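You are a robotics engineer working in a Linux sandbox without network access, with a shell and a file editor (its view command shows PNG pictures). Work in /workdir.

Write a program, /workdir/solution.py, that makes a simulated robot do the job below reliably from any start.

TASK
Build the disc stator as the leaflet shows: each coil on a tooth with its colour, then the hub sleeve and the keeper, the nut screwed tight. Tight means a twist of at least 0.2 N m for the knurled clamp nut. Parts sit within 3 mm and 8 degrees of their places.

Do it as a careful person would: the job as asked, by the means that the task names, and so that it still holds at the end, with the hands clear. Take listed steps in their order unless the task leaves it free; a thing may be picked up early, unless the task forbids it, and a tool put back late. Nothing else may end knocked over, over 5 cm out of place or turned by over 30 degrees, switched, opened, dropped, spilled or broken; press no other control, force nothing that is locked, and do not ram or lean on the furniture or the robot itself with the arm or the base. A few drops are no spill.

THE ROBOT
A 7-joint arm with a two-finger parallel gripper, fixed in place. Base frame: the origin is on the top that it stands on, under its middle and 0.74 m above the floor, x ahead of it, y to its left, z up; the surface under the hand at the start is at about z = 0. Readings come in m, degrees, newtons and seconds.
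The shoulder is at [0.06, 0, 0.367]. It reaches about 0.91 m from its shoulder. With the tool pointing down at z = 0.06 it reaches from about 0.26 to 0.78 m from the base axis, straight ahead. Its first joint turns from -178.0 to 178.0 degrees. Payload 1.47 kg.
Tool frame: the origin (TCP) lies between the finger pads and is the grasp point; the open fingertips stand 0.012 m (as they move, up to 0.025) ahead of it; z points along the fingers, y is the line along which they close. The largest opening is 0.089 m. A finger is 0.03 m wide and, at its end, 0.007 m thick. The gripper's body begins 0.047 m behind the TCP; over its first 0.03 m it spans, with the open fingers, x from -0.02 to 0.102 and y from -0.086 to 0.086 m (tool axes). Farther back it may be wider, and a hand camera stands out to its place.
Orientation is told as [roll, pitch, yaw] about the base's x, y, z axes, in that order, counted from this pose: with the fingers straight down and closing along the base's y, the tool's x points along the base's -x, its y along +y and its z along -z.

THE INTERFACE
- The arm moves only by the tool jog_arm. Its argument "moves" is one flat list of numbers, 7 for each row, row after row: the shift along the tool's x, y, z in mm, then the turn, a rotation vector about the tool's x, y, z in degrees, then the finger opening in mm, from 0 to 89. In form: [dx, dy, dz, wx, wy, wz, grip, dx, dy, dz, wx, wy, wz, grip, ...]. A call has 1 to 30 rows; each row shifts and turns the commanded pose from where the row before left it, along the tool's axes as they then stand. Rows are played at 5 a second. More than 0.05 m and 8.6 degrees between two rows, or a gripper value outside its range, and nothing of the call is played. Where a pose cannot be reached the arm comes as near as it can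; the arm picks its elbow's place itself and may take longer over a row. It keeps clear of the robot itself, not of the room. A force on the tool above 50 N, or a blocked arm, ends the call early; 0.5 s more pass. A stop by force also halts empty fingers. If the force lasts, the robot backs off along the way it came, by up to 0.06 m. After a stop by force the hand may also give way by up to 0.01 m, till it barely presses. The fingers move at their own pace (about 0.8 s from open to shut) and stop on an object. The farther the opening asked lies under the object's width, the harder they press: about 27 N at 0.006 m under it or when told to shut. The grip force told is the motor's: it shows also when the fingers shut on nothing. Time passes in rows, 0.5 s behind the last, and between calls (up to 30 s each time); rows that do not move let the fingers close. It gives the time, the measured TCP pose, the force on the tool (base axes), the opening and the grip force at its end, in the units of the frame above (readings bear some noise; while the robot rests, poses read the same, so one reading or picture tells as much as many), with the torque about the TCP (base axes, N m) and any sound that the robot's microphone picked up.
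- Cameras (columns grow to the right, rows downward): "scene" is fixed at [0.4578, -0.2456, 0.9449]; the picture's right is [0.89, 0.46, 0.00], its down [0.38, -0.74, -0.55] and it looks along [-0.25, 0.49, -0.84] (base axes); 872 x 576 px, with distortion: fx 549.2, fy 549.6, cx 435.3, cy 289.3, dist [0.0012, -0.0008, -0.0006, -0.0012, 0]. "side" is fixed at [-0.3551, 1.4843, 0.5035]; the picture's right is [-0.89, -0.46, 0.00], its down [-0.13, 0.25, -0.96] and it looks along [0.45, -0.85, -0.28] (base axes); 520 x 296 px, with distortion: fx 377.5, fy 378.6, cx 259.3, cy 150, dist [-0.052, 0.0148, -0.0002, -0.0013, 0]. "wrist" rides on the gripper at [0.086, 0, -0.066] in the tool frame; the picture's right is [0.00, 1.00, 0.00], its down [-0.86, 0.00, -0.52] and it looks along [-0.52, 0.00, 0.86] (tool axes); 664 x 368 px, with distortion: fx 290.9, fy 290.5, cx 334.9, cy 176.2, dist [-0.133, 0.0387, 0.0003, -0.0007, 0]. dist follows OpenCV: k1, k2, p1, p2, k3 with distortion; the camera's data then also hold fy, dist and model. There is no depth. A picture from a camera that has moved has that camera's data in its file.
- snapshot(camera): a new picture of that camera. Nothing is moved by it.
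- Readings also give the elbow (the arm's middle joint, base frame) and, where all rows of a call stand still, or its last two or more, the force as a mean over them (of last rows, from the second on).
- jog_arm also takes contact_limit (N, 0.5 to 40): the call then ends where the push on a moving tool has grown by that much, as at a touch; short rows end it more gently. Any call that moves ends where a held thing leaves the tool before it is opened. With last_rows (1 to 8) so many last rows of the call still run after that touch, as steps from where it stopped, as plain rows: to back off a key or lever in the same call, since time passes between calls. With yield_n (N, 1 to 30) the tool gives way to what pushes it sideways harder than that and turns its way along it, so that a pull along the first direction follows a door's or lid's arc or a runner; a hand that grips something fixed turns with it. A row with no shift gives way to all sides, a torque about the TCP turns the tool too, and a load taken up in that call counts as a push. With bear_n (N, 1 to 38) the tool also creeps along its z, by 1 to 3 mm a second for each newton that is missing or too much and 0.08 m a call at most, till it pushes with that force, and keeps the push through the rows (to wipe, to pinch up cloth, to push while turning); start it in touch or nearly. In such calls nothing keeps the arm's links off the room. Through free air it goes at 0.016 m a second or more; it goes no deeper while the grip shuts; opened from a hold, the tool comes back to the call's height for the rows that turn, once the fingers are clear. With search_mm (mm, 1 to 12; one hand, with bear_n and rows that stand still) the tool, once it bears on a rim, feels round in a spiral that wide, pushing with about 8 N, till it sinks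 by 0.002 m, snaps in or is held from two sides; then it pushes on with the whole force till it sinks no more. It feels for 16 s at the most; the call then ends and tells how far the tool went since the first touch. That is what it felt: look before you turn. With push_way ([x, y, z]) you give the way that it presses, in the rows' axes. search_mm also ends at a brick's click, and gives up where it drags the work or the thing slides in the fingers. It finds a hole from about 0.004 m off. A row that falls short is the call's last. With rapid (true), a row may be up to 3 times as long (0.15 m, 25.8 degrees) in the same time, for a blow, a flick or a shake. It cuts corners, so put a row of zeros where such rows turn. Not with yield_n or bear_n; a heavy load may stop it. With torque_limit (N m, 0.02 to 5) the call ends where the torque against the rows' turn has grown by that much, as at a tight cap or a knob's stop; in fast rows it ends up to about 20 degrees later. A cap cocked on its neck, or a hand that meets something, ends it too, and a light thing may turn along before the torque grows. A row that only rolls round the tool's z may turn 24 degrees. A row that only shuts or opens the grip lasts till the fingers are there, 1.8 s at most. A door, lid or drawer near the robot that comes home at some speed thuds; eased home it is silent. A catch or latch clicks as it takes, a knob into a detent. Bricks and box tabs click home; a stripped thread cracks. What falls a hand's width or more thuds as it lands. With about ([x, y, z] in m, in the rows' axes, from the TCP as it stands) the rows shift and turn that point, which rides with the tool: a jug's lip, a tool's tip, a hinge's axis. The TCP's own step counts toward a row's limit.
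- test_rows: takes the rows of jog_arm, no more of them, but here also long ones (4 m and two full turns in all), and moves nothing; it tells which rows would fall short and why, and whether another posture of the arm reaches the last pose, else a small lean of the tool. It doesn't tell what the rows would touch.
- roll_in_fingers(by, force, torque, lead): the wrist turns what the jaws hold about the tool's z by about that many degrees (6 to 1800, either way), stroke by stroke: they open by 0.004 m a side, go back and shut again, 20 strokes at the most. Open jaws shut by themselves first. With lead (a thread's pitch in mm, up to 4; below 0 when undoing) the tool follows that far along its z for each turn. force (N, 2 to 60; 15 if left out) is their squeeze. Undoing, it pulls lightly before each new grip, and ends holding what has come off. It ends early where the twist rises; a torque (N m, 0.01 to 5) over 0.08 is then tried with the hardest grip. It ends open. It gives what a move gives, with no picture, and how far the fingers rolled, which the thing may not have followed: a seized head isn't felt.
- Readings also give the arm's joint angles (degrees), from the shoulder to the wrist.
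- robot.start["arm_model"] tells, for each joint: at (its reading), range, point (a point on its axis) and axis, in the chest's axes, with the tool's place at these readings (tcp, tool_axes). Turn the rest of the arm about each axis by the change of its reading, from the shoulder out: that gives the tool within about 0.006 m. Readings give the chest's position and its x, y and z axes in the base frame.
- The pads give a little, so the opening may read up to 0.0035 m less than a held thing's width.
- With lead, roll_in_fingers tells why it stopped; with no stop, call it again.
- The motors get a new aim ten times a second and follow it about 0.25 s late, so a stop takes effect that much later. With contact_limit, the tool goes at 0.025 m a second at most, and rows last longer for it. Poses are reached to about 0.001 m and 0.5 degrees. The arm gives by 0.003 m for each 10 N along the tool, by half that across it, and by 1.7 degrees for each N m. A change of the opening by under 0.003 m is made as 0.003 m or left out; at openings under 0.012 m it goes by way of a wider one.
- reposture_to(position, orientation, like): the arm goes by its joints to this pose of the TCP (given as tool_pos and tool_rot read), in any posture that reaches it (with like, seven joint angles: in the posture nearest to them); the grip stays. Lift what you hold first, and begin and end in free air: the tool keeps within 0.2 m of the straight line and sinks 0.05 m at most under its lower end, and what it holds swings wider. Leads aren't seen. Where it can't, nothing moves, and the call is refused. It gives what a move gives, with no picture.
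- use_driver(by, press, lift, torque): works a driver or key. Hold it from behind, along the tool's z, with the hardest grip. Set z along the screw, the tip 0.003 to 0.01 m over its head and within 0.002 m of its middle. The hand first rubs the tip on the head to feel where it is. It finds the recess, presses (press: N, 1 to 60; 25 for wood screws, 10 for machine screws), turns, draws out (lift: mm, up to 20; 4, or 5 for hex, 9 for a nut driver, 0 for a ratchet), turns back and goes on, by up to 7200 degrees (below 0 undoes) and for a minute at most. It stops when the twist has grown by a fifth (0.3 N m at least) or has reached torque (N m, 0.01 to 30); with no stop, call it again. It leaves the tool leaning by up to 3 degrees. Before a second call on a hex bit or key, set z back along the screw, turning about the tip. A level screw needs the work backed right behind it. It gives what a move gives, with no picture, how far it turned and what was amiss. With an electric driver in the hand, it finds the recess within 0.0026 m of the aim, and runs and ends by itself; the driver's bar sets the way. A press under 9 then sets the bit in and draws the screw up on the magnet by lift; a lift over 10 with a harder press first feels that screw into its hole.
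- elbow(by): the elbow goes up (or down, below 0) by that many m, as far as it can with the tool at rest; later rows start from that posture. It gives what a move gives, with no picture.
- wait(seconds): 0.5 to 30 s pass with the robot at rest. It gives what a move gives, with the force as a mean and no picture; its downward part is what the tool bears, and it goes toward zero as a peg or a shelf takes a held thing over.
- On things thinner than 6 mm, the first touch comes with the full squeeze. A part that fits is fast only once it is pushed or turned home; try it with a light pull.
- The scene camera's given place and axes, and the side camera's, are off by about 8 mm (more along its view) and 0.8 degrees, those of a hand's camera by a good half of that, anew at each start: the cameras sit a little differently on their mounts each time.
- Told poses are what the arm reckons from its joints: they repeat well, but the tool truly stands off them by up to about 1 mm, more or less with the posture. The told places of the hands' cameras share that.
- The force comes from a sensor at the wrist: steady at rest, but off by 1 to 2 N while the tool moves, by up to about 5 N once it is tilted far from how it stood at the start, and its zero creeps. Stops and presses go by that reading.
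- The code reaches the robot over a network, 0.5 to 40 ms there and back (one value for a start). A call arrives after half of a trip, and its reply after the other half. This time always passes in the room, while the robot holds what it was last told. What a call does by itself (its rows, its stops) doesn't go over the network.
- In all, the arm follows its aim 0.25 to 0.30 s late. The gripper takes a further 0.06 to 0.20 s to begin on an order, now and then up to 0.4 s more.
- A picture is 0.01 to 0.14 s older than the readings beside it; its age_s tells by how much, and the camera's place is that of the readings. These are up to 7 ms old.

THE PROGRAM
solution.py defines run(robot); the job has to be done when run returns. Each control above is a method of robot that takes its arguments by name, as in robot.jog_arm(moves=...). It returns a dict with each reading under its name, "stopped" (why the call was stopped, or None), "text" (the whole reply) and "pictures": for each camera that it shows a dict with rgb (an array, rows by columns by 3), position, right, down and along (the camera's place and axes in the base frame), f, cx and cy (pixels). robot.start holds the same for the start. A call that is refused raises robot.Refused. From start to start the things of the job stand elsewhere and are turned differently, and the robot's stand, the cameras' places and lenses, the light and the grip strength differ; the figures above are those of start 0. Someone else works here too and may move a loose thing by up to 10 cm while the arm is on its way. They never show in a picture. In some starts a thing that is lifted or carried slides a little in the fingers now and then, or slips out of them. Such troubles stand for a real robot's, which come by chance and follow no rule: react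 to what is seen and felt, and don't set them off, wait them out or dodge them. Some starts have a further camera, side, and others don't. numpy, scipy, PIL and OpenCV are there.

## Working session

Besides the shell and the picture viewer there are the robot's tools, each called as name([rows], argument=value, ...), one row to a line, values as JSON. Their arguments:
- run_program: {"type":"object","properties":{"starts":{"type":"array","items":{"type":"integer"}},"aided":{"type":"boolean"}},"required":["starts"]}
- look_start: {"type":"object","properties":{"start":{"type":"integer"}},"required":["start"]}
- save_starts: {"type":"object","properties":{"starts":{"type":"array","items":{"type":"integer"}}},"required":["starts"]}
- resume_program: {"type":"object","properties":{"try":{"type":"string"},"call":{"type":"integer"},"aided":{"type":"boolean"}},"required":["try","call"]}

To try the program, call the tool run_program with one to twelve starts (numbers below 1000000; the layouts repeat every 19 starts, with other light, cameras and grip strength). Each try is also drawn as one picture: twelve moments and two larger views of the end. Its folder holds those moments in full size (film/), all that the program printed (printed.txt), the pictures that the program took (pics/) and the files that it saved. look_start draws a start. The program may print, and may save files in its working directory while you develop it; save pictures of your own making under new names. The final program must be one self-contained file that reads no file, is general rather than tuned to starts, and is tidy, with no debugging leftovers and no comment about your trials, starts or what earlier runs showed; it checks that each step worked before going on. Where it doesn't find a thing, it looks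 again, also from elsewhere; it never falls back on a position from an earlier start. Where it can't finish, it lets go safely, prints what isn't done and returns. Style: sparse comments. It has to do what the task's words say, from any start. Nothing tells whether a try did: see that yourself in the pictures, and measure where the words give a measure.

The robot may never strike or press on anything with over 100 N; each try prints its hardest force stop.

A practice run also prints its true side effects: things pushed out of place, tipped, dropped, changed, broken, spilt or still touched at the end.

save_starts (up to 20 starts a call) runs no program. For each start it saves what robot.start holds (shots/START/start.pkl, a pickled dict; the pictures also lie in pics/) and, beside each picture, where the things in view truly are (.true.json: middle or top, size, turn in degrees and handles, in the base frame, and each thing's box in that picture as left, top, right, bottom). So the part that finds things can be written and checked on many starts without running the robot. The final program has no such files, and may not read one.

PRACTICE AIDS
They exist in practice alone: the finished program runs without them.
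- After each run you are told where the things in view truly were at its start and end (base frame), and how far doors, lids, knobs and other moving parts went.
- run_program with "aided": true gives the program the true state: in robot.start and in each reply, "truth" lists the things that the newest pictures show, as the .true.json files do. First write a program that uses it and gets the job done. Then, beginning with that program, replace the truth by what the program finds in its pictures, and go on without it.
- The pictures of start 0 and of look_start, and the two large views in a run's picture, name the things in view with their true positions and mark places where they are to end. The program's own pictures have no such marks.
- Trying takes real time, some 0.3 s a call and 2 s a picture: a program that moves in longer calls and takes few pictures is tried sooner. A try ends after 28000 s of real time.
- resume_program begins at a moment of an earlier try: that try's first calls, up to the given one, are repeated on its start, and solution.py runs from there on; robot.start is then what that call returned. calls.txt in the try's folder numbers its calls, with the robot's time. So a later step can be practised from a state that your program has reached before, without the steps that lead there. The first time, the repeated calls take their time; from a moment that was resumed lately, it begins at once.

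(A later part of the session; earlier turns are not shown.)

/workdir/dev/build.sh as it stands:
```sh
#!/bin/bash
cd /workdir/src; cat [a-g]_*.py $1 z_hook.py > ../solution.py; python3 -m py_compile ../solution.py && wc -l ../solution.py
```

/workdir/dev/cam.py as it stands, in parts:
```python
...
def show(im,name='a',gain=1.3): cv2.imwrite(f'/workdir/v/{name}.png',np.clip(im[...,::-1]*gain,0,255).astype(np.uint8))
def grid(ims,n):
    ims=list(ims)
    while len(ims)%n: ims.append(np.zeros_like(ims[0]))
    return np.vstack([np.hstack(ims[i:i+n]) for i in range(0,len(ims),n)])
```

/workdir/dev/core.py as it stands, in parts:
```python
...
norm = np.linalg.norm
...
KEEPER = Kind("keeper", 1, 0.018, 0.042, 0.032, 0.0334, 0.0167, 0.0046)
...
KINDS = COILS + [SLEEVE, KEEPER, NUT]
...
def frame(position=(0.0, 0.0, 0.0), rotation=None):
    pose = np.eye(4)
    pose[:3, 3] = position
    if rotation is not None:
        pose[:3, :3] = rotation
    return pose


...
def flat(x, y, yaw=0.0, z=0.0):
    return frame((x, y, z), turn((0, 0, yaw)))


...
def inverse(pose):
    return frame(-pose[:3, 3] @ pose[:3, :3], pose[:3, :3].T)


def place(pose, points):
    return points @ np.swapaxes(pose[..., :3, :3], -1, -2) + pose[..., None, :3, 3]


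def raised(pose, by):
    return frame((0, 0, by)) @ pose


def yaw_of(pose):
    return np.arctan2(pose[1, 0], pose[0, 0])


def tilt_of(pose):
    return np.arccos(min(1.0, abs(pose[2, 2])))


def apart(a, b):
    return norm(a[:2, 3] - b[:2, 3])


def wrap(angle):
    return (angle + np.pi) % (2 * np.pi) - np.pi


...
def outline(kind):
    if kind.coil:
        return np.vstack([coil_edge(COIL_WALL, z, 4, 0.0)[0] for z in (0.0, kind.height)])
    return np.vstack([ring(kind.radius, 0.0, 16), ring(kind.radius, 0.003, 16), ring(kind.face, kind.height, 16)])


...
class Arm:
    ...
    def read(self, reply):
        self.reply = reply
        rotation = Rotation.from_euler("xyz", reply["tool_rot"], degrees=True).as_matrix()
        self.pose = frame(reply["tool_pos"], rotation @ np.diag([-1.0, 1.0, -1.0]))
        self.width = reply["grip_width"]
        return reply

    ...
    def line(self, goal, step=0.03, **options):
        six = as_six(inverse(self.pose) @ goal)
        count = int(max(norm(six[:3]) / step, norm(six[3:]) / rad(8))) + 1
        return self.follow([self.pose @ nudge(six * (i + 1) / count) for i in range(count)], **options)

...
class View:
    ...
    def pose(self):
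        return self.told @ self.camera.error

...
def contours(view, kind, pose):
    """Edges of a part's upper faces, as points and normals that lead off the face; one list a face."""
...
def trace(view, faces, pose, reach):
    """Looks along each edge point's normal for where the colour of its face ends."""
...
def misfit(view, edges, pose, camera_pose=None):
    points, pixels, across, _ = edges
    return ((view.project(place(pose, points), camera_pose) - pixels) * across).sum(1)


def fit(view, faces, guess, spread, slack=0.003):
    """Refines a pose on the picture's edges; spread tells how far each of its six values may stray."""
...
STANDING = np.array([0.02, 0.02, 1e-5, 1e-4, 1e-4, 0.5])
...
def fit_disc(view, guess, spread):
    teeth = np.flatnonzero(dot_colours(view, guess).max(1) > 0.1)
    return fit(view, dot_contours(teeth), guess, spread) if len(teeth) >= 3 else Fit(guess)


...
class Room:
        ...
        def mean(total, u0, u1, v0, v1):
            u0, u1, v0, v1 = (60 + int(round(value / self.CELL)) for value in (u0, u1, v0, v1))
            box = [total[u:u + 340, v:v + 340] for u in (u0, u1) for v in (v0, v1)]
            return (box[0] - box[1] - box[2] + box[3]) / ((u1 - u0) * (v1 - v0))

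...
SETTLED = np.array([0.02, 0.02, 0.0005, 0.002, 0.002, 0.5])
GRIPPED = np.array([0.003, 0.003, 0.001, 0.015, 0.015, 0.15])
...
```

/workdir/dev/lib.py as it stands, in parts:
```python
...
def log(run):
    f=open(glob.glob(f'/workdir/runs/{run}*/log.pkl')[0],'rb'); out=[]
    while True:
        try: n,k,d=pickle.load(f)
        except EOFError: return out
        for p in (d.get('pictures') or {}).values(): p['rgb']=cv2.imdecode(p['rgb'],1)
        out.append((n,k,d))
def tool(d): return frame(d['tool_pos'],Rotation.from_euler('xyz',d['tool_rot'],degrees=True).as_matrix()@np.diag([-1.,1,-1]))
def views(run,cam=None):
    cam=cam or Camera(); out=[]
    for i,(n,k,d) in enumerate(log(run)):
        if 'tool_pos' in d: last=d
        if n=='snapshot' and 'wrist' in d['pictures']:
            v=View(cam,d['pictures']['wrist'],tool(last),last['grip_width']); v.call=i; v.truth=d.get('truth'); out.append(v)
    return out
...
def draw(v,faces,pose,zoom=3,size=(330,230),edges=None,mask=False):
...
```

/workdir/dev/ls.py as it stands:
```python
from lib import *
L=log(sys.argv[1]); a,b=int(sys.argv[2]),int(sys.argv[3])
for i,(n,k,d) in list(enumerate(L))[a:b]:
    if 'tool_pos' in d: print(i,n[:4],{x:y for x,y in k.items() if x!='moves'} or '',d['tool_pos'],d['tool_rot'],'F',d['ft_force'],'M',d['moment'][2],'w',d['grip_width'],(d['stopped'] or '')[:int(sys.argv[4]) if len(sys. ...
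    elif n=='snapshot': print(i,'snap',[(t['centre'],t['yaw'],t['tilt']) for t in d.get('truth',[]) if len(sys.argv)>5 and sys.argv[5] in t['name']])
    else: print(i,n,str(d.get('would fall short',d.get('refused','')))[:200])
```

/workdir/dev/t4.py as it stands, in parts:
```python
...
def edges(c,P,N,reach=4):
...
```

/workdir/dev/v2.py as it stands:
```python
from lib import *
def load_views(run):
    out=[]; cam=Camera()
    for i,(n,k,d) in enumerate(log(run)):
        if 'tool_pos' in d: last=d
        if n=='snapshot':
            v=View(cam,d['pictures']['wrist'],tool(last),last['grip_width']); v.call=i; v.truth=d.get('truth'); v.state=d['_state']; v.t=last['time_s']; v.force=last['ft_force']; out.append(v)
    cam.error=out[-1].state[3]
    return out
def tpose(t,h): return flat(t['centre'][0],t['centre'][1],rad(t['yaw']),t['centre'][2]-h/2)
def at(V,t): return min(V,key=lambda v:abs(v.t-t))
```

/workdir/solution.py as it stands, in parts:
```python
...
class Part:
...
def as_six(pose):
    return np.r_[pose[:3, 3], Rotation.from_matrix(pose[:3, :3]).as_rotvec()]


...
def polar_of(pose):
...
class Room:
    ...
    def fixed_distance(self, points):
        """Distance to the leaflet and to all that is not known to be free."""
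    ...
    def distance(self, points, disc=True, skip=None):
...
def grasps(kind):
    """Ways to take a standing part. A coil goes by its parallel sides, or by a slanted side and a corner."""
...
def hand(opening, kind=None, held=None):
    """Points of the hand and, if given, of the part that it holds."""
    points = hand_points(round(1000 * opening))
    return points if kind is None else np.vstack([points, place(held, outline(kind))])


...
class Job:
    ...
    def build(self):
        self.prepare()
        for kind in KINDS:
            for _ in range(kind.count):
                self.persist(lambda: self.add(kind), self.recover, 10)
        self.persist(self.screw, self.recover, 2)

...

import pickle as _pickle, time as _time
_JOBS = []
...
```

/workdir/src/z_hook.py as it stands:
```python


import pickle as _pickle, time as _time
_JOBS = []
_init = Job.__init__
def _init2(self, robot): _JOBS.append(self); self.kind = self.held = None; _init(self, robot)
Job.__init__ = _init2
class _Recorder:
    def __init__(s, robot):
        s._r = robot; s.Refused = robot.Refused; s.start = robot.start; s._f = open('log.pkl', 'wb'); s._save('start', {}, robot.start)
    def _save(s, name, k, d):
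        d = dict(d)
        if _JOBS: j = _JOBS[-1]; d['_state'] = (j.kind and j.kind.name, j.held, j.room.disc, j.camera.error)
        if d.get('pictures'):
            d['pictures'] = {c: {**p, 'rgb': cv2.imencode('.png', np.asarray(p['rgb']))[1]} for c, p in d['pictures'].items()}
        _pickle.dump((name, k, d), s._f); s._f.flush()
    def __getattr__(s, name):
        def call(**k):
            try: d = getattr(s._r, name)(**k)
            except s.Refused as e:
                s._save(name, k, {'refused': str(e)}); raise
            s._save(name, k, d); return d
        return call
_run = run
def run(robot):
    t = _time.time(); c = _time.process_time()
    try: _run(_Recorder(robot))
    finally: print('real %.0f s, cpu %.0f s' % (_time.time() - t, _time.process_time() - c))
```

View /workdir/v/a.png

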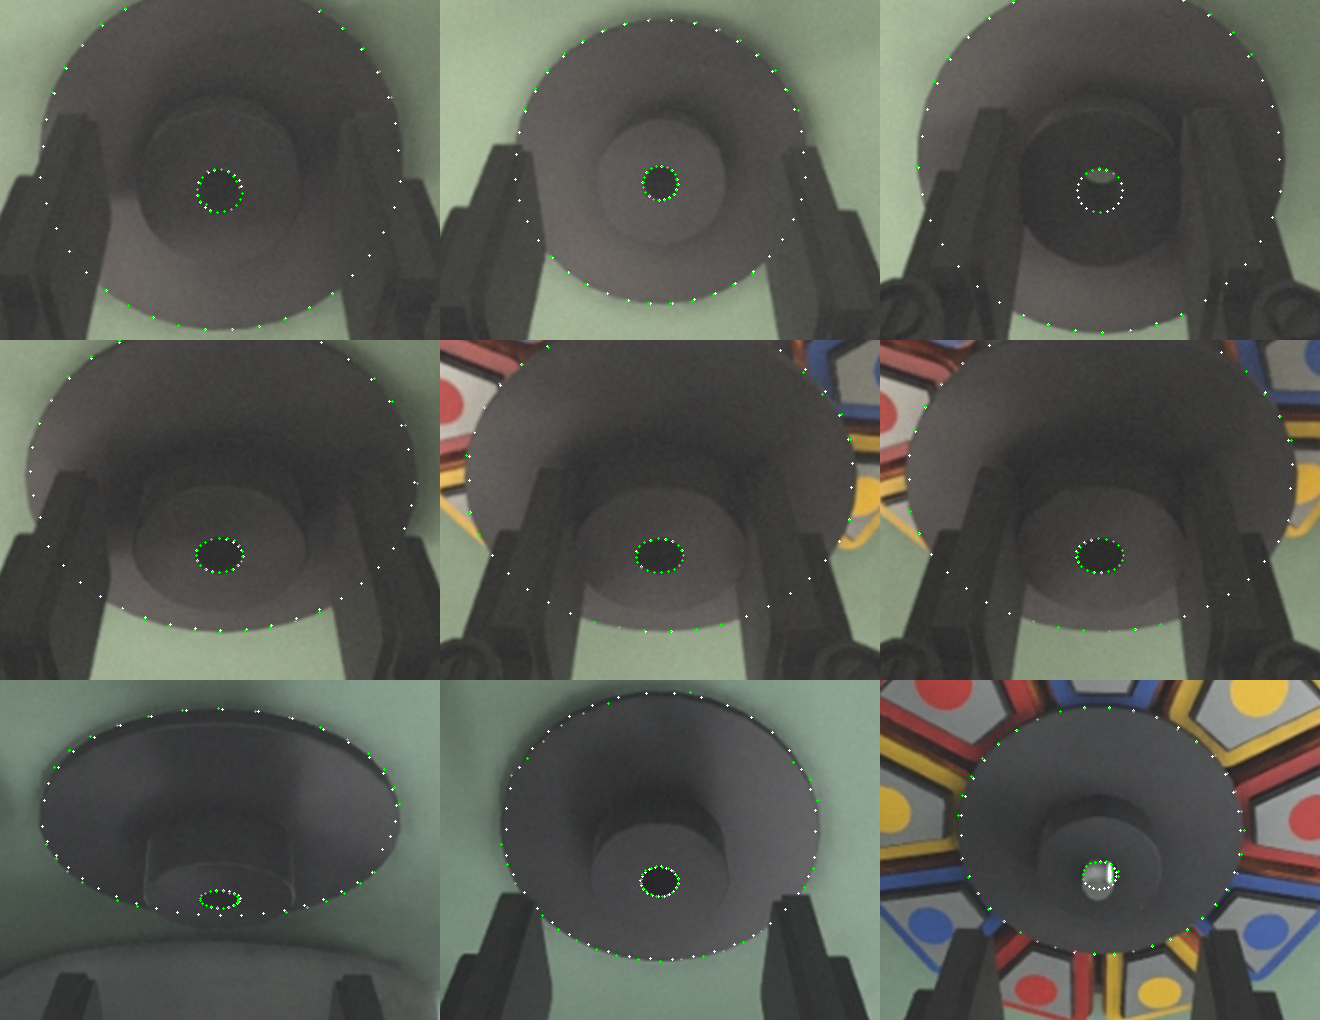

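```bash
cd /workdir; cat > dev/v5.py <<'E'
from v2 import *
rows=[]
for run in ('017_start102','017_start103','017_start104'):
    V=load_views(run)
    for v in V:
        tr=[x for x in v.truth if 'keeper' in x['name']]
        if not tr: continue
        p=tpose(tr[0],0.018); d=norm(v.pose[:3,3]-p[:3,3])
        if d>0.25 or apart(p,v.tool)>0.05 or p[2,3]>0.001: continue
        F=contours(v,KEEPER,p)
        f=fit(v,[[F[0][1]]],p,STANDING)
        if f.quality<0.9: continue
        e=trace(v,[F[1]],f.pose,4); r=-misfit(v,e,f.pose)*d/v.focal[0]*1000
        c=(inverse(f.pose)@v.pose)[:2,3]; a=np.degrees(abs(wrap(np.arctan2(e[0][:,1],e[0][:,0])-np.arctan2(c[1],c[0]))))
        print(run[-3:],v.call,'el %.0f'%np.degrees(np.arctan2(v.pose[2,3],norm(c))),[ '%.1f'%np.median(r[(a>=b)&(a<b+30)]) if ((a>=b)&(a<b+30)).any() else '-' for b in range(0,180,30)], np.round(np.median(e[3]),2))
E
python3 dev/v5.py; cat > dev/v6.py <<'E'
from v2 import *
ims=[]
for run,t0,t1 in (('017_start104',247,272),('017_start103',246,266)):
    V=load_views(run)
    for v in V:
        if t0<v.t<t1 and v.state[0]:
            kind=[k for k in KINDS if k.name==v.state[0]][0]
            g=v.tool@v.state[1]; f=fit(v,contours(v,kind,g),g,GRIPPED)
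            tr=min(v.truth,key=lambda x:norm(np.array(x['centre'][:2])-g[:2,3])+abs(x['centre'][2]-0.01-g[2,3]))
            dt=[x for x in v.truth if 'disc' in x['name']][0]
            v.hidden.append(place(f.pose,outline(kind))); fd=fit_disc(v,v.state[2],SETTLED)
            print(v.call,v.t,'q%.2f'%f.quality,'part est-true',np.round(1000*(f.pose-tpose(tr,0.02))[:3,3],1),'yaw %.1f'%(np.degrees(yaw_of(f.pose))-tr['yaw']),'tilt',tr['tilt'],'%.1f'%np.degrees(tilt_of(f.pose)),'disc',np.round(1000*(fd.pose[:2,3]-dt['centre'][:2]),1),len(fd.edges[0]))
            v.hidden.pop()
            if len(ims) in (0,1) and run[-1]=='4' or len(ims) in (2,3) and run[-1]=='3':
                ims.append(draw(v,contours(v,kind,g)+[[(place(inverse(f.pose)@fd.pose,fd.edges[0]),0)]],f.pose,zoom=2.5,size=(330,230),edges=f.edges))
show(grid(ims,2),gain=1.4)
E
python3 dev/v6.py
```

```text
102 223 el 75 ['0.1', '0.2', '0.9', '-', '-0.1', '0.0'] 1.0
102 226 el 71 ['0.1', '0.7', '0.8', '-', '0.1', '0.0'] 1.0
102 232 el 75 ['0.3', '0.1', '0.6', '-', '0.1', '0.1'] 1.0
102 235 el 72 ['0.9', '0.8', '1.3', '-', '0.3', '0.3'] 0.83
102 247 el 57 ['0.5', '-0.4', '0.1', '0.1', '0.4', '0.4'] 1.0
102 251 el 57 ['-1.3', '-0.4', '-0.5', '0.3', '0.5', '0.4'] 1.0
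102 254 el 50 ['0.7', '0.2', '0.4', '-', '0.4', '0.5'] 1.0
103 266 el 32 ['0.5', '0.4', '0.6', '0.6', '1.0', '1.5'] 0.69
103 269 el 20 ['-0.6', '-0.9', '0.2', '1.2', '0.4', '-0.3'] 0.0
103 279 el 55 ['-1.2', '-0.2', '0.4', '0.9', '0.7', '0.5'] 0.79
103 284 el 56 ['-1.2', '-0.1', '0.9', '0.7', '0.5', '0.5'] 0.83
103 287 el 48 ['-1.4', '0.2', '0.3', '0.2', '0.6', '0.6'] 0.47
104 315 el 50 ['-1.4', '0.4', '1.3', '0.7', '0.5', '0.5'] 0.66
104 318 el 40 ['-1.3', '0.1', '-0.2', '-0.6', '0.6', '0.7'] 0.24
104 330 el 55 ['0.7', '0.8', '0.5', '0.8', '0.5', '0.5'] 1.0
104 334 el 56 ['0.7', '0.5', '0.6', '0.7', '0.6', '0.5'] 1.0
104 337 el 71 ['0.5', '0.1', '0.7', '0.9', '0.4', '0.4'] 1.0
104 340 el 55 ['0.6', '-0.1', '0.7', '0.9', '0.7', '0.6'] 0.77
104 343 el 47 ['1.0', '0.2', '0.1', '-', '0.7', '0.6'] 0.69
235 250.7 q0.62 part est-true [-0.   1.9  0.4] yaw -0.0 tilt 0 0.0 disc [-0.7  0.8] 96
239 253.9 q0.60 part est-true [-0.3  1.4  0.6] yaw 0.5 tilt 0 0.2 disc [-0.7  0.7] 96
243 256.9 q0.59 part est-true [-0.9  1.5  0.6] yaw -0.1 tilt 1 0.5 disc [-0.5  0.7] 96
247 259.8 q0.60 part est-true [-0.6  1.9  0.8] yaw 0.3 tilt 0 0.3 disc [-0.3  0.9] 96
251 262.8 q0.60 part est-true [-0.3  1.2  1. ] yaw 0.4 tilt 0 0.2 disc [-0.6  0.7] 96
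245 248.6 q0.88 part est-true [-0.3  1.9  0.3] yaw 179.4 tilt 0 0.4 disc [0.1 1.3] 112
249 251.6 q0.89 part est-true [-0.8  1.8 -0.4] yaw 180.0 tilt 0 0.3 disc [0.2 0.7] 112
253 254.4 q0.91 part est-true [0.3 1.7 0. ] yaw 179.9 tilt 1 0.4 disc [-0.   1.2] 112
257 257.4 q0.91 part est-true [0.5 0.7 0.8] yaw 180.7 tilt 3 0.7 disc [0.2 1.3] 112
```

View /workdir/v/a.png

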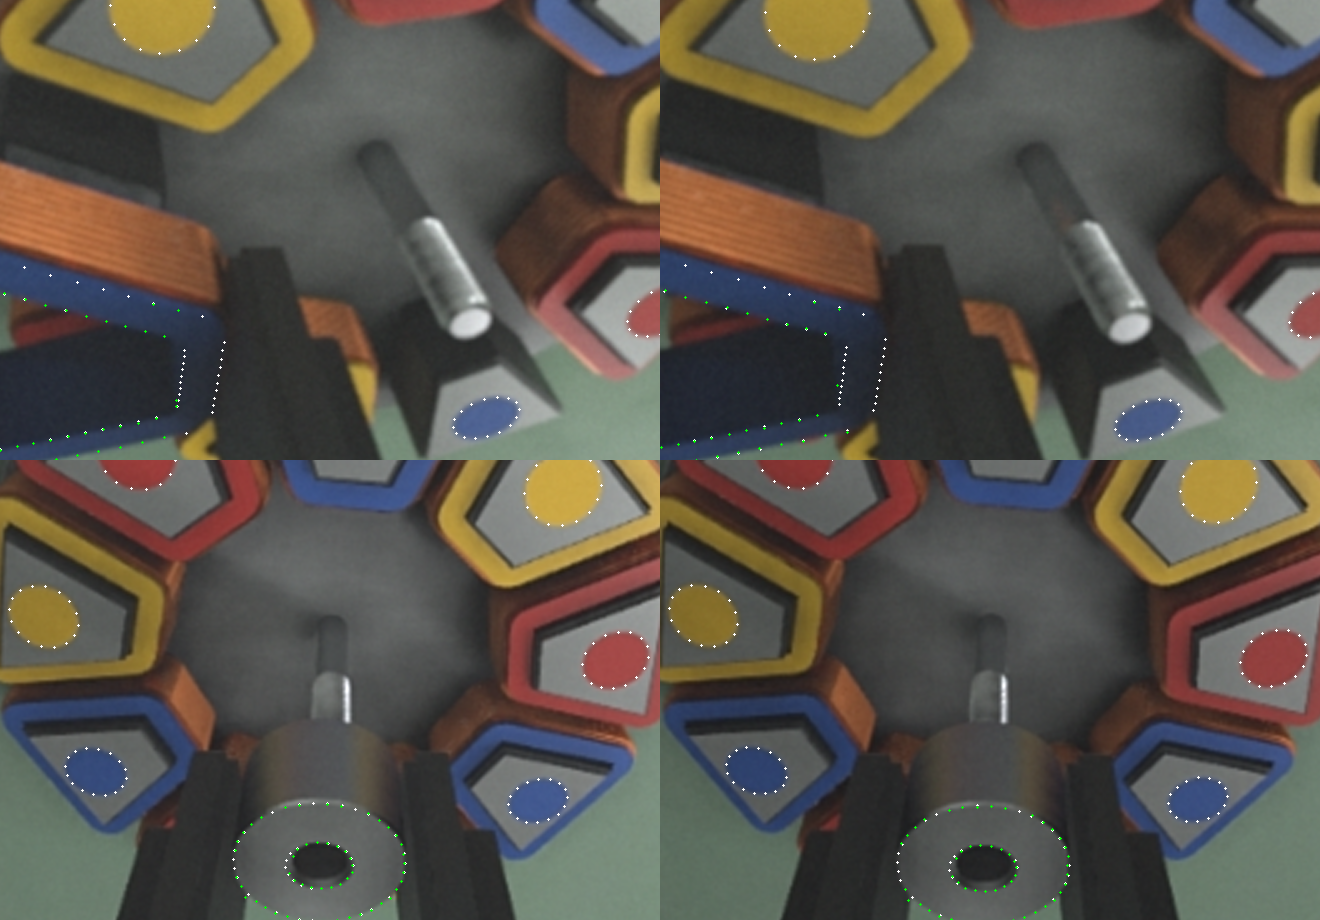

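```bash
cd /workdir; cat > dev/v7.py <<'E'
from v2 import *
for run in sys.argv[1:]:
    V=load_views(run); out={}
    for v in V:
        if v.state[0] and apart(v.tool,v.state[2])<0.09:
            kind=[k for k in KINDS if k.name==v.state[0]][0]
            g=v.tool@v.state[1]; f=fit(v,contours(v,kind,g),g,GRIPPED)
            if f.quality<0.5: continue
            tr=min(v.truth,key=lambda x:norm(np.array(x['centre'][:2])-g[:2,3])+abs(x['centre'][2]-0.01-g[2,3]))
            dt=[x for x in v.truth if 'disc' in x['name']][0]
            v.hidden.append(place(f.pose,outline(kind))); fd=fit_disc(v,v.state[2],SETTLED)
            e=(f.pose-tpose(tr,kind.height))[:3,3]-np.r_[fd.pose[:2,3]-dt['centre'][:2],fd.pose[2,3]]
            R=flat(0,0,yaw_of(v.tool))[:3,:3]
            out.setdefault('coil' if kind.coil else kind.name,[]).append(np.r_[1000*e@R,1000*fd.pose[2,3]])
    for k,a in out.items(): print(run,k,len(a),np.round(np.mean(a,0),2),np.round(np.std(a,0),2))
E
python3 dev/v7.py 017_start101 017_start102 017_start103 017_start104; grep -h "in h" runs/017*/printed.txt | awk '{print $3}' | tr '\n' ' '
```

```text
017_start101 coil 5 [-0.34 -0.48 -0.06  0.23] [0.44 0.42 0.37 0.25]
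017_start102 coil 8 [-0.24 -0.3  -0.13  0.09] [0.58 0.48 0.55 0.26]
017_start102 sleeve 1 [-0.33 -1.05  0.46 -0.19] [0. 0. 0. 0.]
017_start102 keeper 2 [ 0.44  0.01  0.32 -0.07] [0.17 0.35 0.26 0.03]
017_start102 nut 1 [ 0.46  0.02  1.13 -0.38] [0. 0. 0. 0.]
017_start103 coil 12 [-0.3   0.29 -0.12  0.37] [0.27 0.69 0.42 0.24]
017_start103 sleeve 4 [-0.43  0.05  0.06  0.14] [0.79 0.28 0.55 0.14]
017_start103 keeper 1 [-0.06 -0.55 -0.02  0.3 ] [0. 0. 0. 0.]
017_start103 nut 1 [-0.42  0.04 -0.27  0.19] [0. 0. 0. 0.]
017_start104 coil 17 [-0.47 -0.09  0.01  0.52] [0.39 0.65 0.31 0.31]
017_start104 sleeve 1 [-0.9   0.26 -0.34  0.49] [0. 0. 0. 0.]
017_start104 keeper 1 [-1.3  -0.47  0.26  0.6 ] [0. 0. 0. 0.]
017_start104 nut 1 [-0.36  0.14  0.41  0.54] [0. 0. 0. 0.]
0.2 0.5 21.2 0.5 -0.1 17.3 0.3 15.8 19.5 0.2 0.2 17.4 0.7 0.4 17.9 0.3 24.2 1.0 8.2 0.2 22.2 0.3 21.4 19.0 0.5 17.8 20.5 16.4 12.4 0.8 0.4 44.3 45.1 44.7 1.2 1.2 7.3 21.0 21.3 20.8 21.6 0.5 0.5 0.4 0.4 0.7 0.7 0.9 21.2 21.2 22.3 21.1 0.7 0.4 0.7 1.5 8.3 
```

```bash
cd /workdir; grep -h -B2 -A2 -E "in h (19\.|15\.8|16\.4|20\.5)" runs/017*/printed.txt | cut -c1-150; grep -n -A8 "blue part has gone" runs/017_start104/printed.txt; python3 dev/ls.py 017_start104 233 256 30 | cut -c1-200
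```

```text
 pick red [0.064 0.264] 0s w 0.0463 J7 -30.1 t 75.6
  held q 0.88/0.90[ 0.4 -0.1  0.3  0.1  0.4  0.2] disc q 1.00 [-0.3 -1.  -0.3 -0. ]
  in h 15.8 [-0.8  0.5] [0.1, 0.2, -0.8] False
  seated q 0.71 [ 0.2 -0.3 -0.8  0.3  0.3 -0.2]
 pick red [0.399 0.738] 32 w 0.042 J7 -9.8 t 89.7
  held q 0.24/0.66[ 0.3 -0.7  0.8  0.9  0.  -0.7] disc q 1.00 [ 0.3 -0.  -0.3  0.1]
  in h 19.5 [-0.1 -0.5] [-0.2, -1.5, -0.5] False
  seated q 0.94 [-0.1 -0.3  2.1  1.1 -0.7  0.3]
  pressed -0.2 True
--
  in h 21.4 [-0.5 -0.4] [-0.1, 0.0, -0.9] True
  held q 0.97/0.95[-0.2 -0.8 -0.1 -0.1  0.   0. ] disc q 1.00 [ 0.5 -0.3  0.3  0. ]
  in h 19.0 [-0.5  0.1] [-0.1, 0.0, -0.6] False
  seated q 0.76 [-0.4  0.2 -0.   0.   0.   0.1]
 pick yellow [ 0.163 -0.633] 0 w 0.042 J7 62.5 t 137.9
--
 pick yellow [ 0.279 -0.068] -8 w 0.042 J7 81.9 t 173.8
  held q 0.81/0.82[-0.1 -1.   0.2  0.1  0.1  0.4] disc q 1.00 [-2.1  0.2  0.9 -0. ]
  in h 20.5 [0.5 0.7] [0.0, 0.5, -0.5] True
  held q 0.72/0.73[ 0.6 -0.2 -0.2  0.   0.1 -0.1] disc q 1.00 [0.9 0.2 0.5 0.1]
  in h 16.4 [-0.2 -0. ] [-0.1, 0.9, -0.5] False
  seated q 0.86 [-0.7 -0.7  0.3  0.4 -0.1 -0.1]
 pick blue [ 0.422 -0.551] 0 w 0.042 J7 42.0 t 192.1
36:  TROUBLE the blue part has gone 216.3
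37-  search blue [ 0.29 -0.23] True 1
38-  search blue [ 0.29 -0.23] True 0
39- pick blue [ 0.112 -0.395] 0 w 0.042 J7 -64.9 t 227.8
40-  held q 0.98/0.97[-0.9  0.8  0.7 -0.2  0.1 -0.7] disc q 1.00 [-0.1  1.9  1.  -0. ]
41-  in h 0.9 [-0.2 -0. ] [-0.6, -0.5, 0.5] True
42-  seated q 0.75 [-0.4 -0.1  0.1 -0.5 -0.1  0. ]
43- pick blue [ 0.38  -0.245] 0 w 0.042 J7 65.3 t 246.0
44-  held q 0.62/0.57[ 0.3 -0.4  0.4  0.2  0.1  0.8] disc q 1.00 [ 0.1 -1.2  0.8 -0. ]
233 jog_  [0.3904, -0.3401, 0.0796] [-0.3, -0.6, 109.3] F [-0.4, -0.5, -0.8] M 0.0 w 0.042  [-34  37  32  -2]
234 jog_  [0.336, -0.3836, 0.0801] [-0.3, 0.0, 108.8] F [-0.2, -0.2, -1.0] M 0.0 w 0.042  [-36  39  32 -11]
235 snap []
236 jog_  [0.3357, -0.3852, 0.0725] [-0.3, 0.0, 108.3] F [-0.5, -0.2, -0.6] M 0.0 w 0.042  [-35  40  31 -11]
237 jog_ {'contact_limit': 5} [0.3352, -0.3853, 0.0649] [-0.3, 0.0, 108.2] F [-0.2, 0.3, 1.1] M 0.01 w 0.042 stopped in row 4: the force on [-34  41  30 -12]
238 jog_  [0.3359, -0.3847, 0.079] [-0.3, 0.0, 108.2] F [-0.3, -0.3, -0.4] M 0.0 w 0.042  [-36  39  32 -10]
239 snap []
240 jog_  [0.3364, -0.3851, 0.0728] [-0.3, 0.0, 108.3] F [-0.3, 0.0, -0.2] M 0.0 w 0.042  [-35  40  31 -11]
241 jog_ {'contact_limit': 5} [0.3352, -0.3849, 0.0646] [-0.2, 0.0, 108.3] F [-0.9, 0.7, -0.9] M 0.02 w 0.042 stopped in row 4: the force on [-34  41  30 -12]
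242 jog_  [0.3367, -0.385, 0.0799] [-0.9, -0.2, 107.8] F [-0.5, -0.5, -0.4] M 0.0 w 0.042  [-35  39  32 -10]
243 snap []
244 jog_  [0.3368, -0.3851, 0.0721] [-0.2, 0.0, 108.3] F [-0.6, -0.5, -0.3] M 0.0 w 0.042  [-34  40  31 -11]
245 jog_ {'contact_limit': 5} [0.3367, -0.385, 0.0656] [-0.2, -0.1, 108.3] F [-1.2, 0.5, 0.3] M 0.02 w 0.042 stopped in row 4: the force on [-34  40  31 -11]
246 jog_  [0.3362, -0.3846, 0.0792] [-0.5, -0.5, 108.3] F [0.0, -0.4, -0.5] M -0.01 w 0.042  [-35  39  32 -10]
247 snap []
248 jog_  [0.3338, -0.3851, 0.0724] [-0.2, -0.1, 108.3] F [-0.3, -0.3, -0.6] M 0.0 w 0.042  [-34  40  31 -11]
249 jog_ {'contact_limit': 5} [0.3352, -0.3847, 0.0646] [-0.3, 0.0, 108.3] F [0.5, 0.5, 0.2] M -0.01 w 0.042 stopped in row 4: the force on [-33  40  30 -12]
250 jog_  [0.3356, -0.3851, 0.0793] [-0.5, -0.4, 108.3] F [-0.5, -0.3, -0.8] M 0.0 w 0.042  [-35  38  32 -10]
251 snap []
252 jog_  [0.3365, -0.3832, 0.0729] [-0.1, -0.6, 108.3] F [-0.4, 0.0, -0.2] M 0.0 w 0.042  [-34  39  32 -10]
253 jog_ {'contact_limit': 5} [0.335, -0.3836, 0.044] [-0.4, -0.3, 108.3] F [-0.2, -1.1, 0.7] M 0.01 w 0.042 stopped in row 8: the force on [-30  43  28 -13]
254 jog_  [0.3355, -0.3827, 0.0441] [-0.5, -0.3, 108.3] F [-0.4, -0.2, 0.5] M 0.0 w 0.05  [-30  43  28 -13]
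255 jog_  [0.3348, -0.3821, 0.0925] [-0.5, -0.2, 108.3] F [0.0, -0.2, 0.2] M 0.0 w 0.05  [-37  36  33  -8]
```

```bash
cd /workdir/src; grep -n -E "^ *(23[5-8])\b" ../runs/017_start104/calls.txt | cut -c1-200; cat > y_probe.py <<'E'


def run(robot):
    arm = Arm(robot); arm.opening = 0.030
    p0 = arm.pose.copy()
    def rep(tag):
        d = arm.reply
        print(tag, np.round(1000 * (arm.pose - p0)[:3, 3], 1), d['tool_rot'], d['ft_force'], d['time_s'], (d['stopped'] or '')[:150])
    def tr():
        d = robot.snapshot(camera='wrist')
        print([(t['centre'], t['yaw'], t['tilt']) for t in d['truth'] if 'disc' in t['name'] or norm(np.array(t['centre'][:2]) - arm.pose[:2, 3]) < 0.02])
    rep('start')
    for dx, dy, mode in ((0, 0, 'push'), (0, -1, 'push'), (0, -1, 'search'), (2, -2, 'search'), (-3, 1, 'search')):
        top = frame((dx / 1000, dy / 1000, 0)) @ p0
        arm.line(top)
        arm.line(raised(top, -0.029), step=0.004, contact_limit=12 if mode == 'push' else 5); rep(mode)
        if mode == 'search' and arm.pose[2, 3] > p0[2, 3] - 0.012:
            arm.read(robot.jog_arm(moves=[0, 0, 0, 0, 0, 0, 30] * 2, bear_n=8, search_mm=4)); rep(' searched')
            print(arm.reply['text'][-400:] if dx == 0 else '')
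        tr()
        arm.line(raised(arm.pose, p0[2, 3] - arm.pose[2, 3]))
E
../dev/build.sh y_probe.py
```

```text
235:235 250.7 s snapshot
236:236 251.6 s jog_arm
237:237 252.9 s jog_arm
238:238 253.9 s jog_arm
1440 ../solution.py
```

resume_program(try="runs/017_start104", call=236, aided=true)

```text
start 104: the program ran to its end; ended at 297 s after 23 calls; force stops 0; side effects: ds coil is still touched; picture: runs/018_start104/film.png
truly, at the start (base frame, m): toothed stator disc middle [0.28, -0.403, 0.029], turned -92.0 degrees; red coil middle [0.556, -0.084, 0.01], turned -103.0 degrees; yellow coil middle [0.286, -0.606, 0.01], turned -99.0 degrees; blue coil middle [0.294, -0.227, 0.01], turned -109.0 degrees; red coil middle [0.118, -0.573, 0.01], turned 50.0 degrees; yellow coil middle [0.412, -0.331, 0.01], turned 13.0 degrees; blue coil middle [0.322, -0.698, 0.01], turned -74.0 degrees; red coil middle [0.369, -0.125, 0.01], turned 176.0 degrees; yellow coil middle [0.389, -0.258, 0.01], turned -161.0 degrees; blue coil middle [0.113, -0.397, 0.01], turned -144.0 degrees; hub sleeve middle [0.397, -0.611, 0.01], turned -100.0 degrees; coil keeper middle [0.289, 0.02, 0.009], turned -73.0 degrees; knurled clamp nut middle [0.413, -0.468, 0.008], turned 112.0 degrees; leaflet middle [0.583, -0.437, 0.133], turned -80.0 degrees
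truly, at the end (base frame, m): toothed stator disc middle [0.279, -0.402, 0.029], turned -91.0 degrees; red coil middle [0.221, -0.401, 0.022], turned 180.0 degrees; yellow coil middle [0.27, -0.343, 0.022], turned 100.0 degrees; blue coil middle [0.33, -0.386, 0.047], turned 20.0 degrees; red coil middle [0.31, -0.351, 0.022], turned 59.0 degrees; yellow coil middle [0.334, -0.422, 0.022], turned -21.0 degrees; blue coil middle [0.322, -0.698, 0.01], turned -74.0 degrees; red coil middle [0.308, -0.453, 0.022], turned -60.0 degrees; yellow coil middle [0.234, -0.44, 0.022], turned -140.0 degrees; blue coil middle [0.269, -0.459, 0.022], turned -100.0 degrees; hub sleeve middle [0.397, -0.611, 0.01], turned -100.0 degrees; coil keeper middle [0.289, 0.02, 0.009], turned -73.0 degrees; knurled clamp nut middle [0.413, -0.468, 0.008], turned 112.0 degrees; leaflet middle [0.583, -0.437, 0.133], turned -80.0 degrees
start [0. 0. 0.] [-0.3, 0.0, 108.3] [-0.5, -0.2, -0.6] 251.6 
push [-0.3 -0.1 -7.6] [-0.3, -0.1, 108.2] [-0.3, 0.9, 1.0] 253.9 stopped in row 5: the force on the tool changed by as much as was asked; the commanded pose now lies on the row's line, as far along as the tool got
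[([0.28, -0.403, 0.029], -92.0, 0), ([0.336, -0.386, 0.043], 18.0, 0)]
push [-0.6 -1.7 -6.5] [-0.3, -0.3, 108.2] [-0.8, 0.6, 1.2] 256.9 stopped in row 5: the force on the tool changed by as much as was asked; the commanded pose now lies on the row's line, as far along as the tool got
[([0.28, -0.403, 0.029], -92.0, 0), ([0.335, -0.387, 0.044], 18.0, 0)]
search [-0.9 -1.2 -7. ] [-0.7, -0.1, 108.2] [-0.5, 0.6, 1.2] 259.8 stopped in row 4: the force on the tool changed by as much as was asked; the commanded pose now lies on the row's line, as far along as the tool got
 searched [ -0.1   0.3 -28.2] [-0.3, -0.3, 108.3] [-0.1, 0.3, 0.8] 263.7 stopped in row 2: it sank and bears again, or is held from two sides; the commanded pose is now the measured one
 123.4, 43.1, 28.7, -13.4]
elbow: [0.2559, -0.1038, 0.5661]
joints allow a turn about the tool's z of: [200.0, -230.0]
the tool went since the first touch: [0.0005, 0.0013, -0.0212]
chest position: [-0.0002, -0.0002, 0.367]
chest axes: [[1.0, 0.0, 0.0], [0.0, 1.0, 0.0], [0.0, 0.0, 1.0]]
stopped in row 2: it sank and bears again, or is held from two sides; the commanded pose is now the measured one
[([0.28, -0.403, 0.029], -92.0, 0), ([0.336, -0.385, 0.022], 18.0, 0)]
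search [ 2.2 -2.3 -4.8] [-0.3, -0.1, 108.3] [-0.1, -0.2, 1.0] 266.4 stopped in row 4: the force on the tool changed by as much as was asked; the commanded pose now lies on the row's line, as far along as the tool got
 searched [  0.1   0.8 -28.5] [-0.3, -0.2, 108.3] [-0.5, -0.1, 0.6] 273.2 stopped in row 2: it sank and bears again, or is held from two sides; the commanded pose is now the measured one

[([0.28, -0.403, 0.029], -92.0, 0), ([0.336, -0.385, 0.022], 18.0, 0)]
search [-1.1  0.9 -7.4] [-0.7, 0.0, 108.4] [1.7, 0.4, 0.9] 276.2 stopped in row 4: the force on the tool changed by as much as was asked; the commanded pose now lies on the row's line, as far along as the tool got
 searched [ -1.1   2.5 -28.9] [-0.2, -0.4, 110.1] [2.3, 8.0, 9.2] 296.2 

[([0.279, -0.402, 0.029], -91.0, 0), ([0.335, -0.383, 0.022], 20.0, 0)]
real 58 s, cpu 0 s
```

```bash
cd /workdir; cat > dev/replay.py <<'E'
from v2 import *
import types, io, contextlib, core
class End(BaseException): pass
class Fake:
    class Refused(Exception): pass
    def __init__(s,L,upto): s.L=L; s.i=0; s.start=L[0][2]; s.upto=upto or len(L)-1
    def __getattr__(s,name):
        def call(**k):
            s.i+=1
            if s.i>s.upto: raise End()
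            n,kk,d=s.L[s.i]; assert n==name,(s.i,n,name)
            if 'refused' in d: raise s.Refused(d['refused'])
            return d
        return call
def replay(run,upto=None):
    """job state of that run just before call upto+1, re-dressed in the present classes"""
    src=open(glob.glob(f'/workdir/runs/{run}*/solution.py')[0]).read().split('import pickle as _pickle')[0]
    m=types.ModuleType('old'); sys.modules['old']=m; exec(compile(src,'old','exec'),m.__dict__)
    job=m.Job(Fake(log(run),upto))
    try:
        with contextlib.redirect_stdout(io.StringIO()): job.build()
    except End: pass
    except m.Trouble as t: print('trouble',t)
    K={k.name:k for k in KINDS}
    job.__class__=Job; job.room.__class__=Room; job.arm.__class__=Arm; job.camera.__class__=Camera
    for v in job.views: v.__class__=View
    job.room.parts=[Part(K[p.kind.name],p.pose,p.score,p.staged) for p in job.room.parts]
    job.done=[K[k.name] for k in job.done]; job.kind=job.kind and K[job.kind.name]; job.room.gaps=None
    return job
E
cat > dev/v8.py <<'E'
from replay import *
job=replay('017_start101'); room=job.room
p=[p for p in room.parts if p.kind.name=='yellow'][0]; print(as_six(p.pose),apart(p.pose,room.disc))
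for g in grasps(p.kind):
    if abs(g.pitch)<0.3:
        pose=p.pose@g.pose; H=hand(g.width+0.008); P=place(pose,H)
        print('%d'%np.degrees(g.pitch),g.slanted,'tw %.0f'%np.degrees(polar_of(pose)[3]),'all %.4f fixed %.4f nodisc %.4f'%(room.distance(P,skip=p).min(),room.fixed_distance(P).min(),room.distance(P,False,p).min()))
v=job.views[-1]; show(v.rgb,gain=1.3)
E
python3 dev/v8.py | awk 'NR==1||$1==0'; python3 dev/ls.py 017_start101 108 116 60 | cut -c1-220
```

```text
trouble there is no room to take and fit a yellow part
0 False tw 17 all 0.0003 fixed 0.1398 nodisc 0.1398
0 False tw -163 all 0.0003 fixed 0.1398 nodisc 0.1398
0 True tw -93 all -0.0137 fixed 0.1298 nodisc 0.0600
0 True tw 87 all -0.0137 fixed 0.1499 nodisc 0.0600
0 True tw 127 all -0.0021 fixed 0.1557 nodisc 0.0541
0 True tw -53 all -0.0021 fixed 0.1234 nodisc 0.0541
108 snap []
109 jog_  [0.388, -0.4155, 0.0316] [0.1, 0.0, 129.1] F [0.2, -0.3, 0.2] M 0.0 w 0.0419  [ 12 -18  27  11]
110 jog_  [0.3877, -0.4144, 0.0619] [0.0, -0.1, 129.1] F [0.3, 0.0, -0.8] M 0.0 w 0.0419  [ 13 -16  30  10]
111 test_rows 
112 jog_  [0.3299, -0.4549, 0.1099] [0.0, 0.0, 129.1] F [0.4, -0.5, -0.2] M -0.01 w 0.0304 stopped in row 3: the held thing left the tool; the commande [ 14 -13  36   0]
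113 test_rows 
114 jog_  [0.3225, -0.4454, 0.1401] [0.0, -0.1, 129.0] F [0.5, 0.1, -0.1] M 0.0 w 0.0704  [ 15 -11  38  -1]
115 snap []
```

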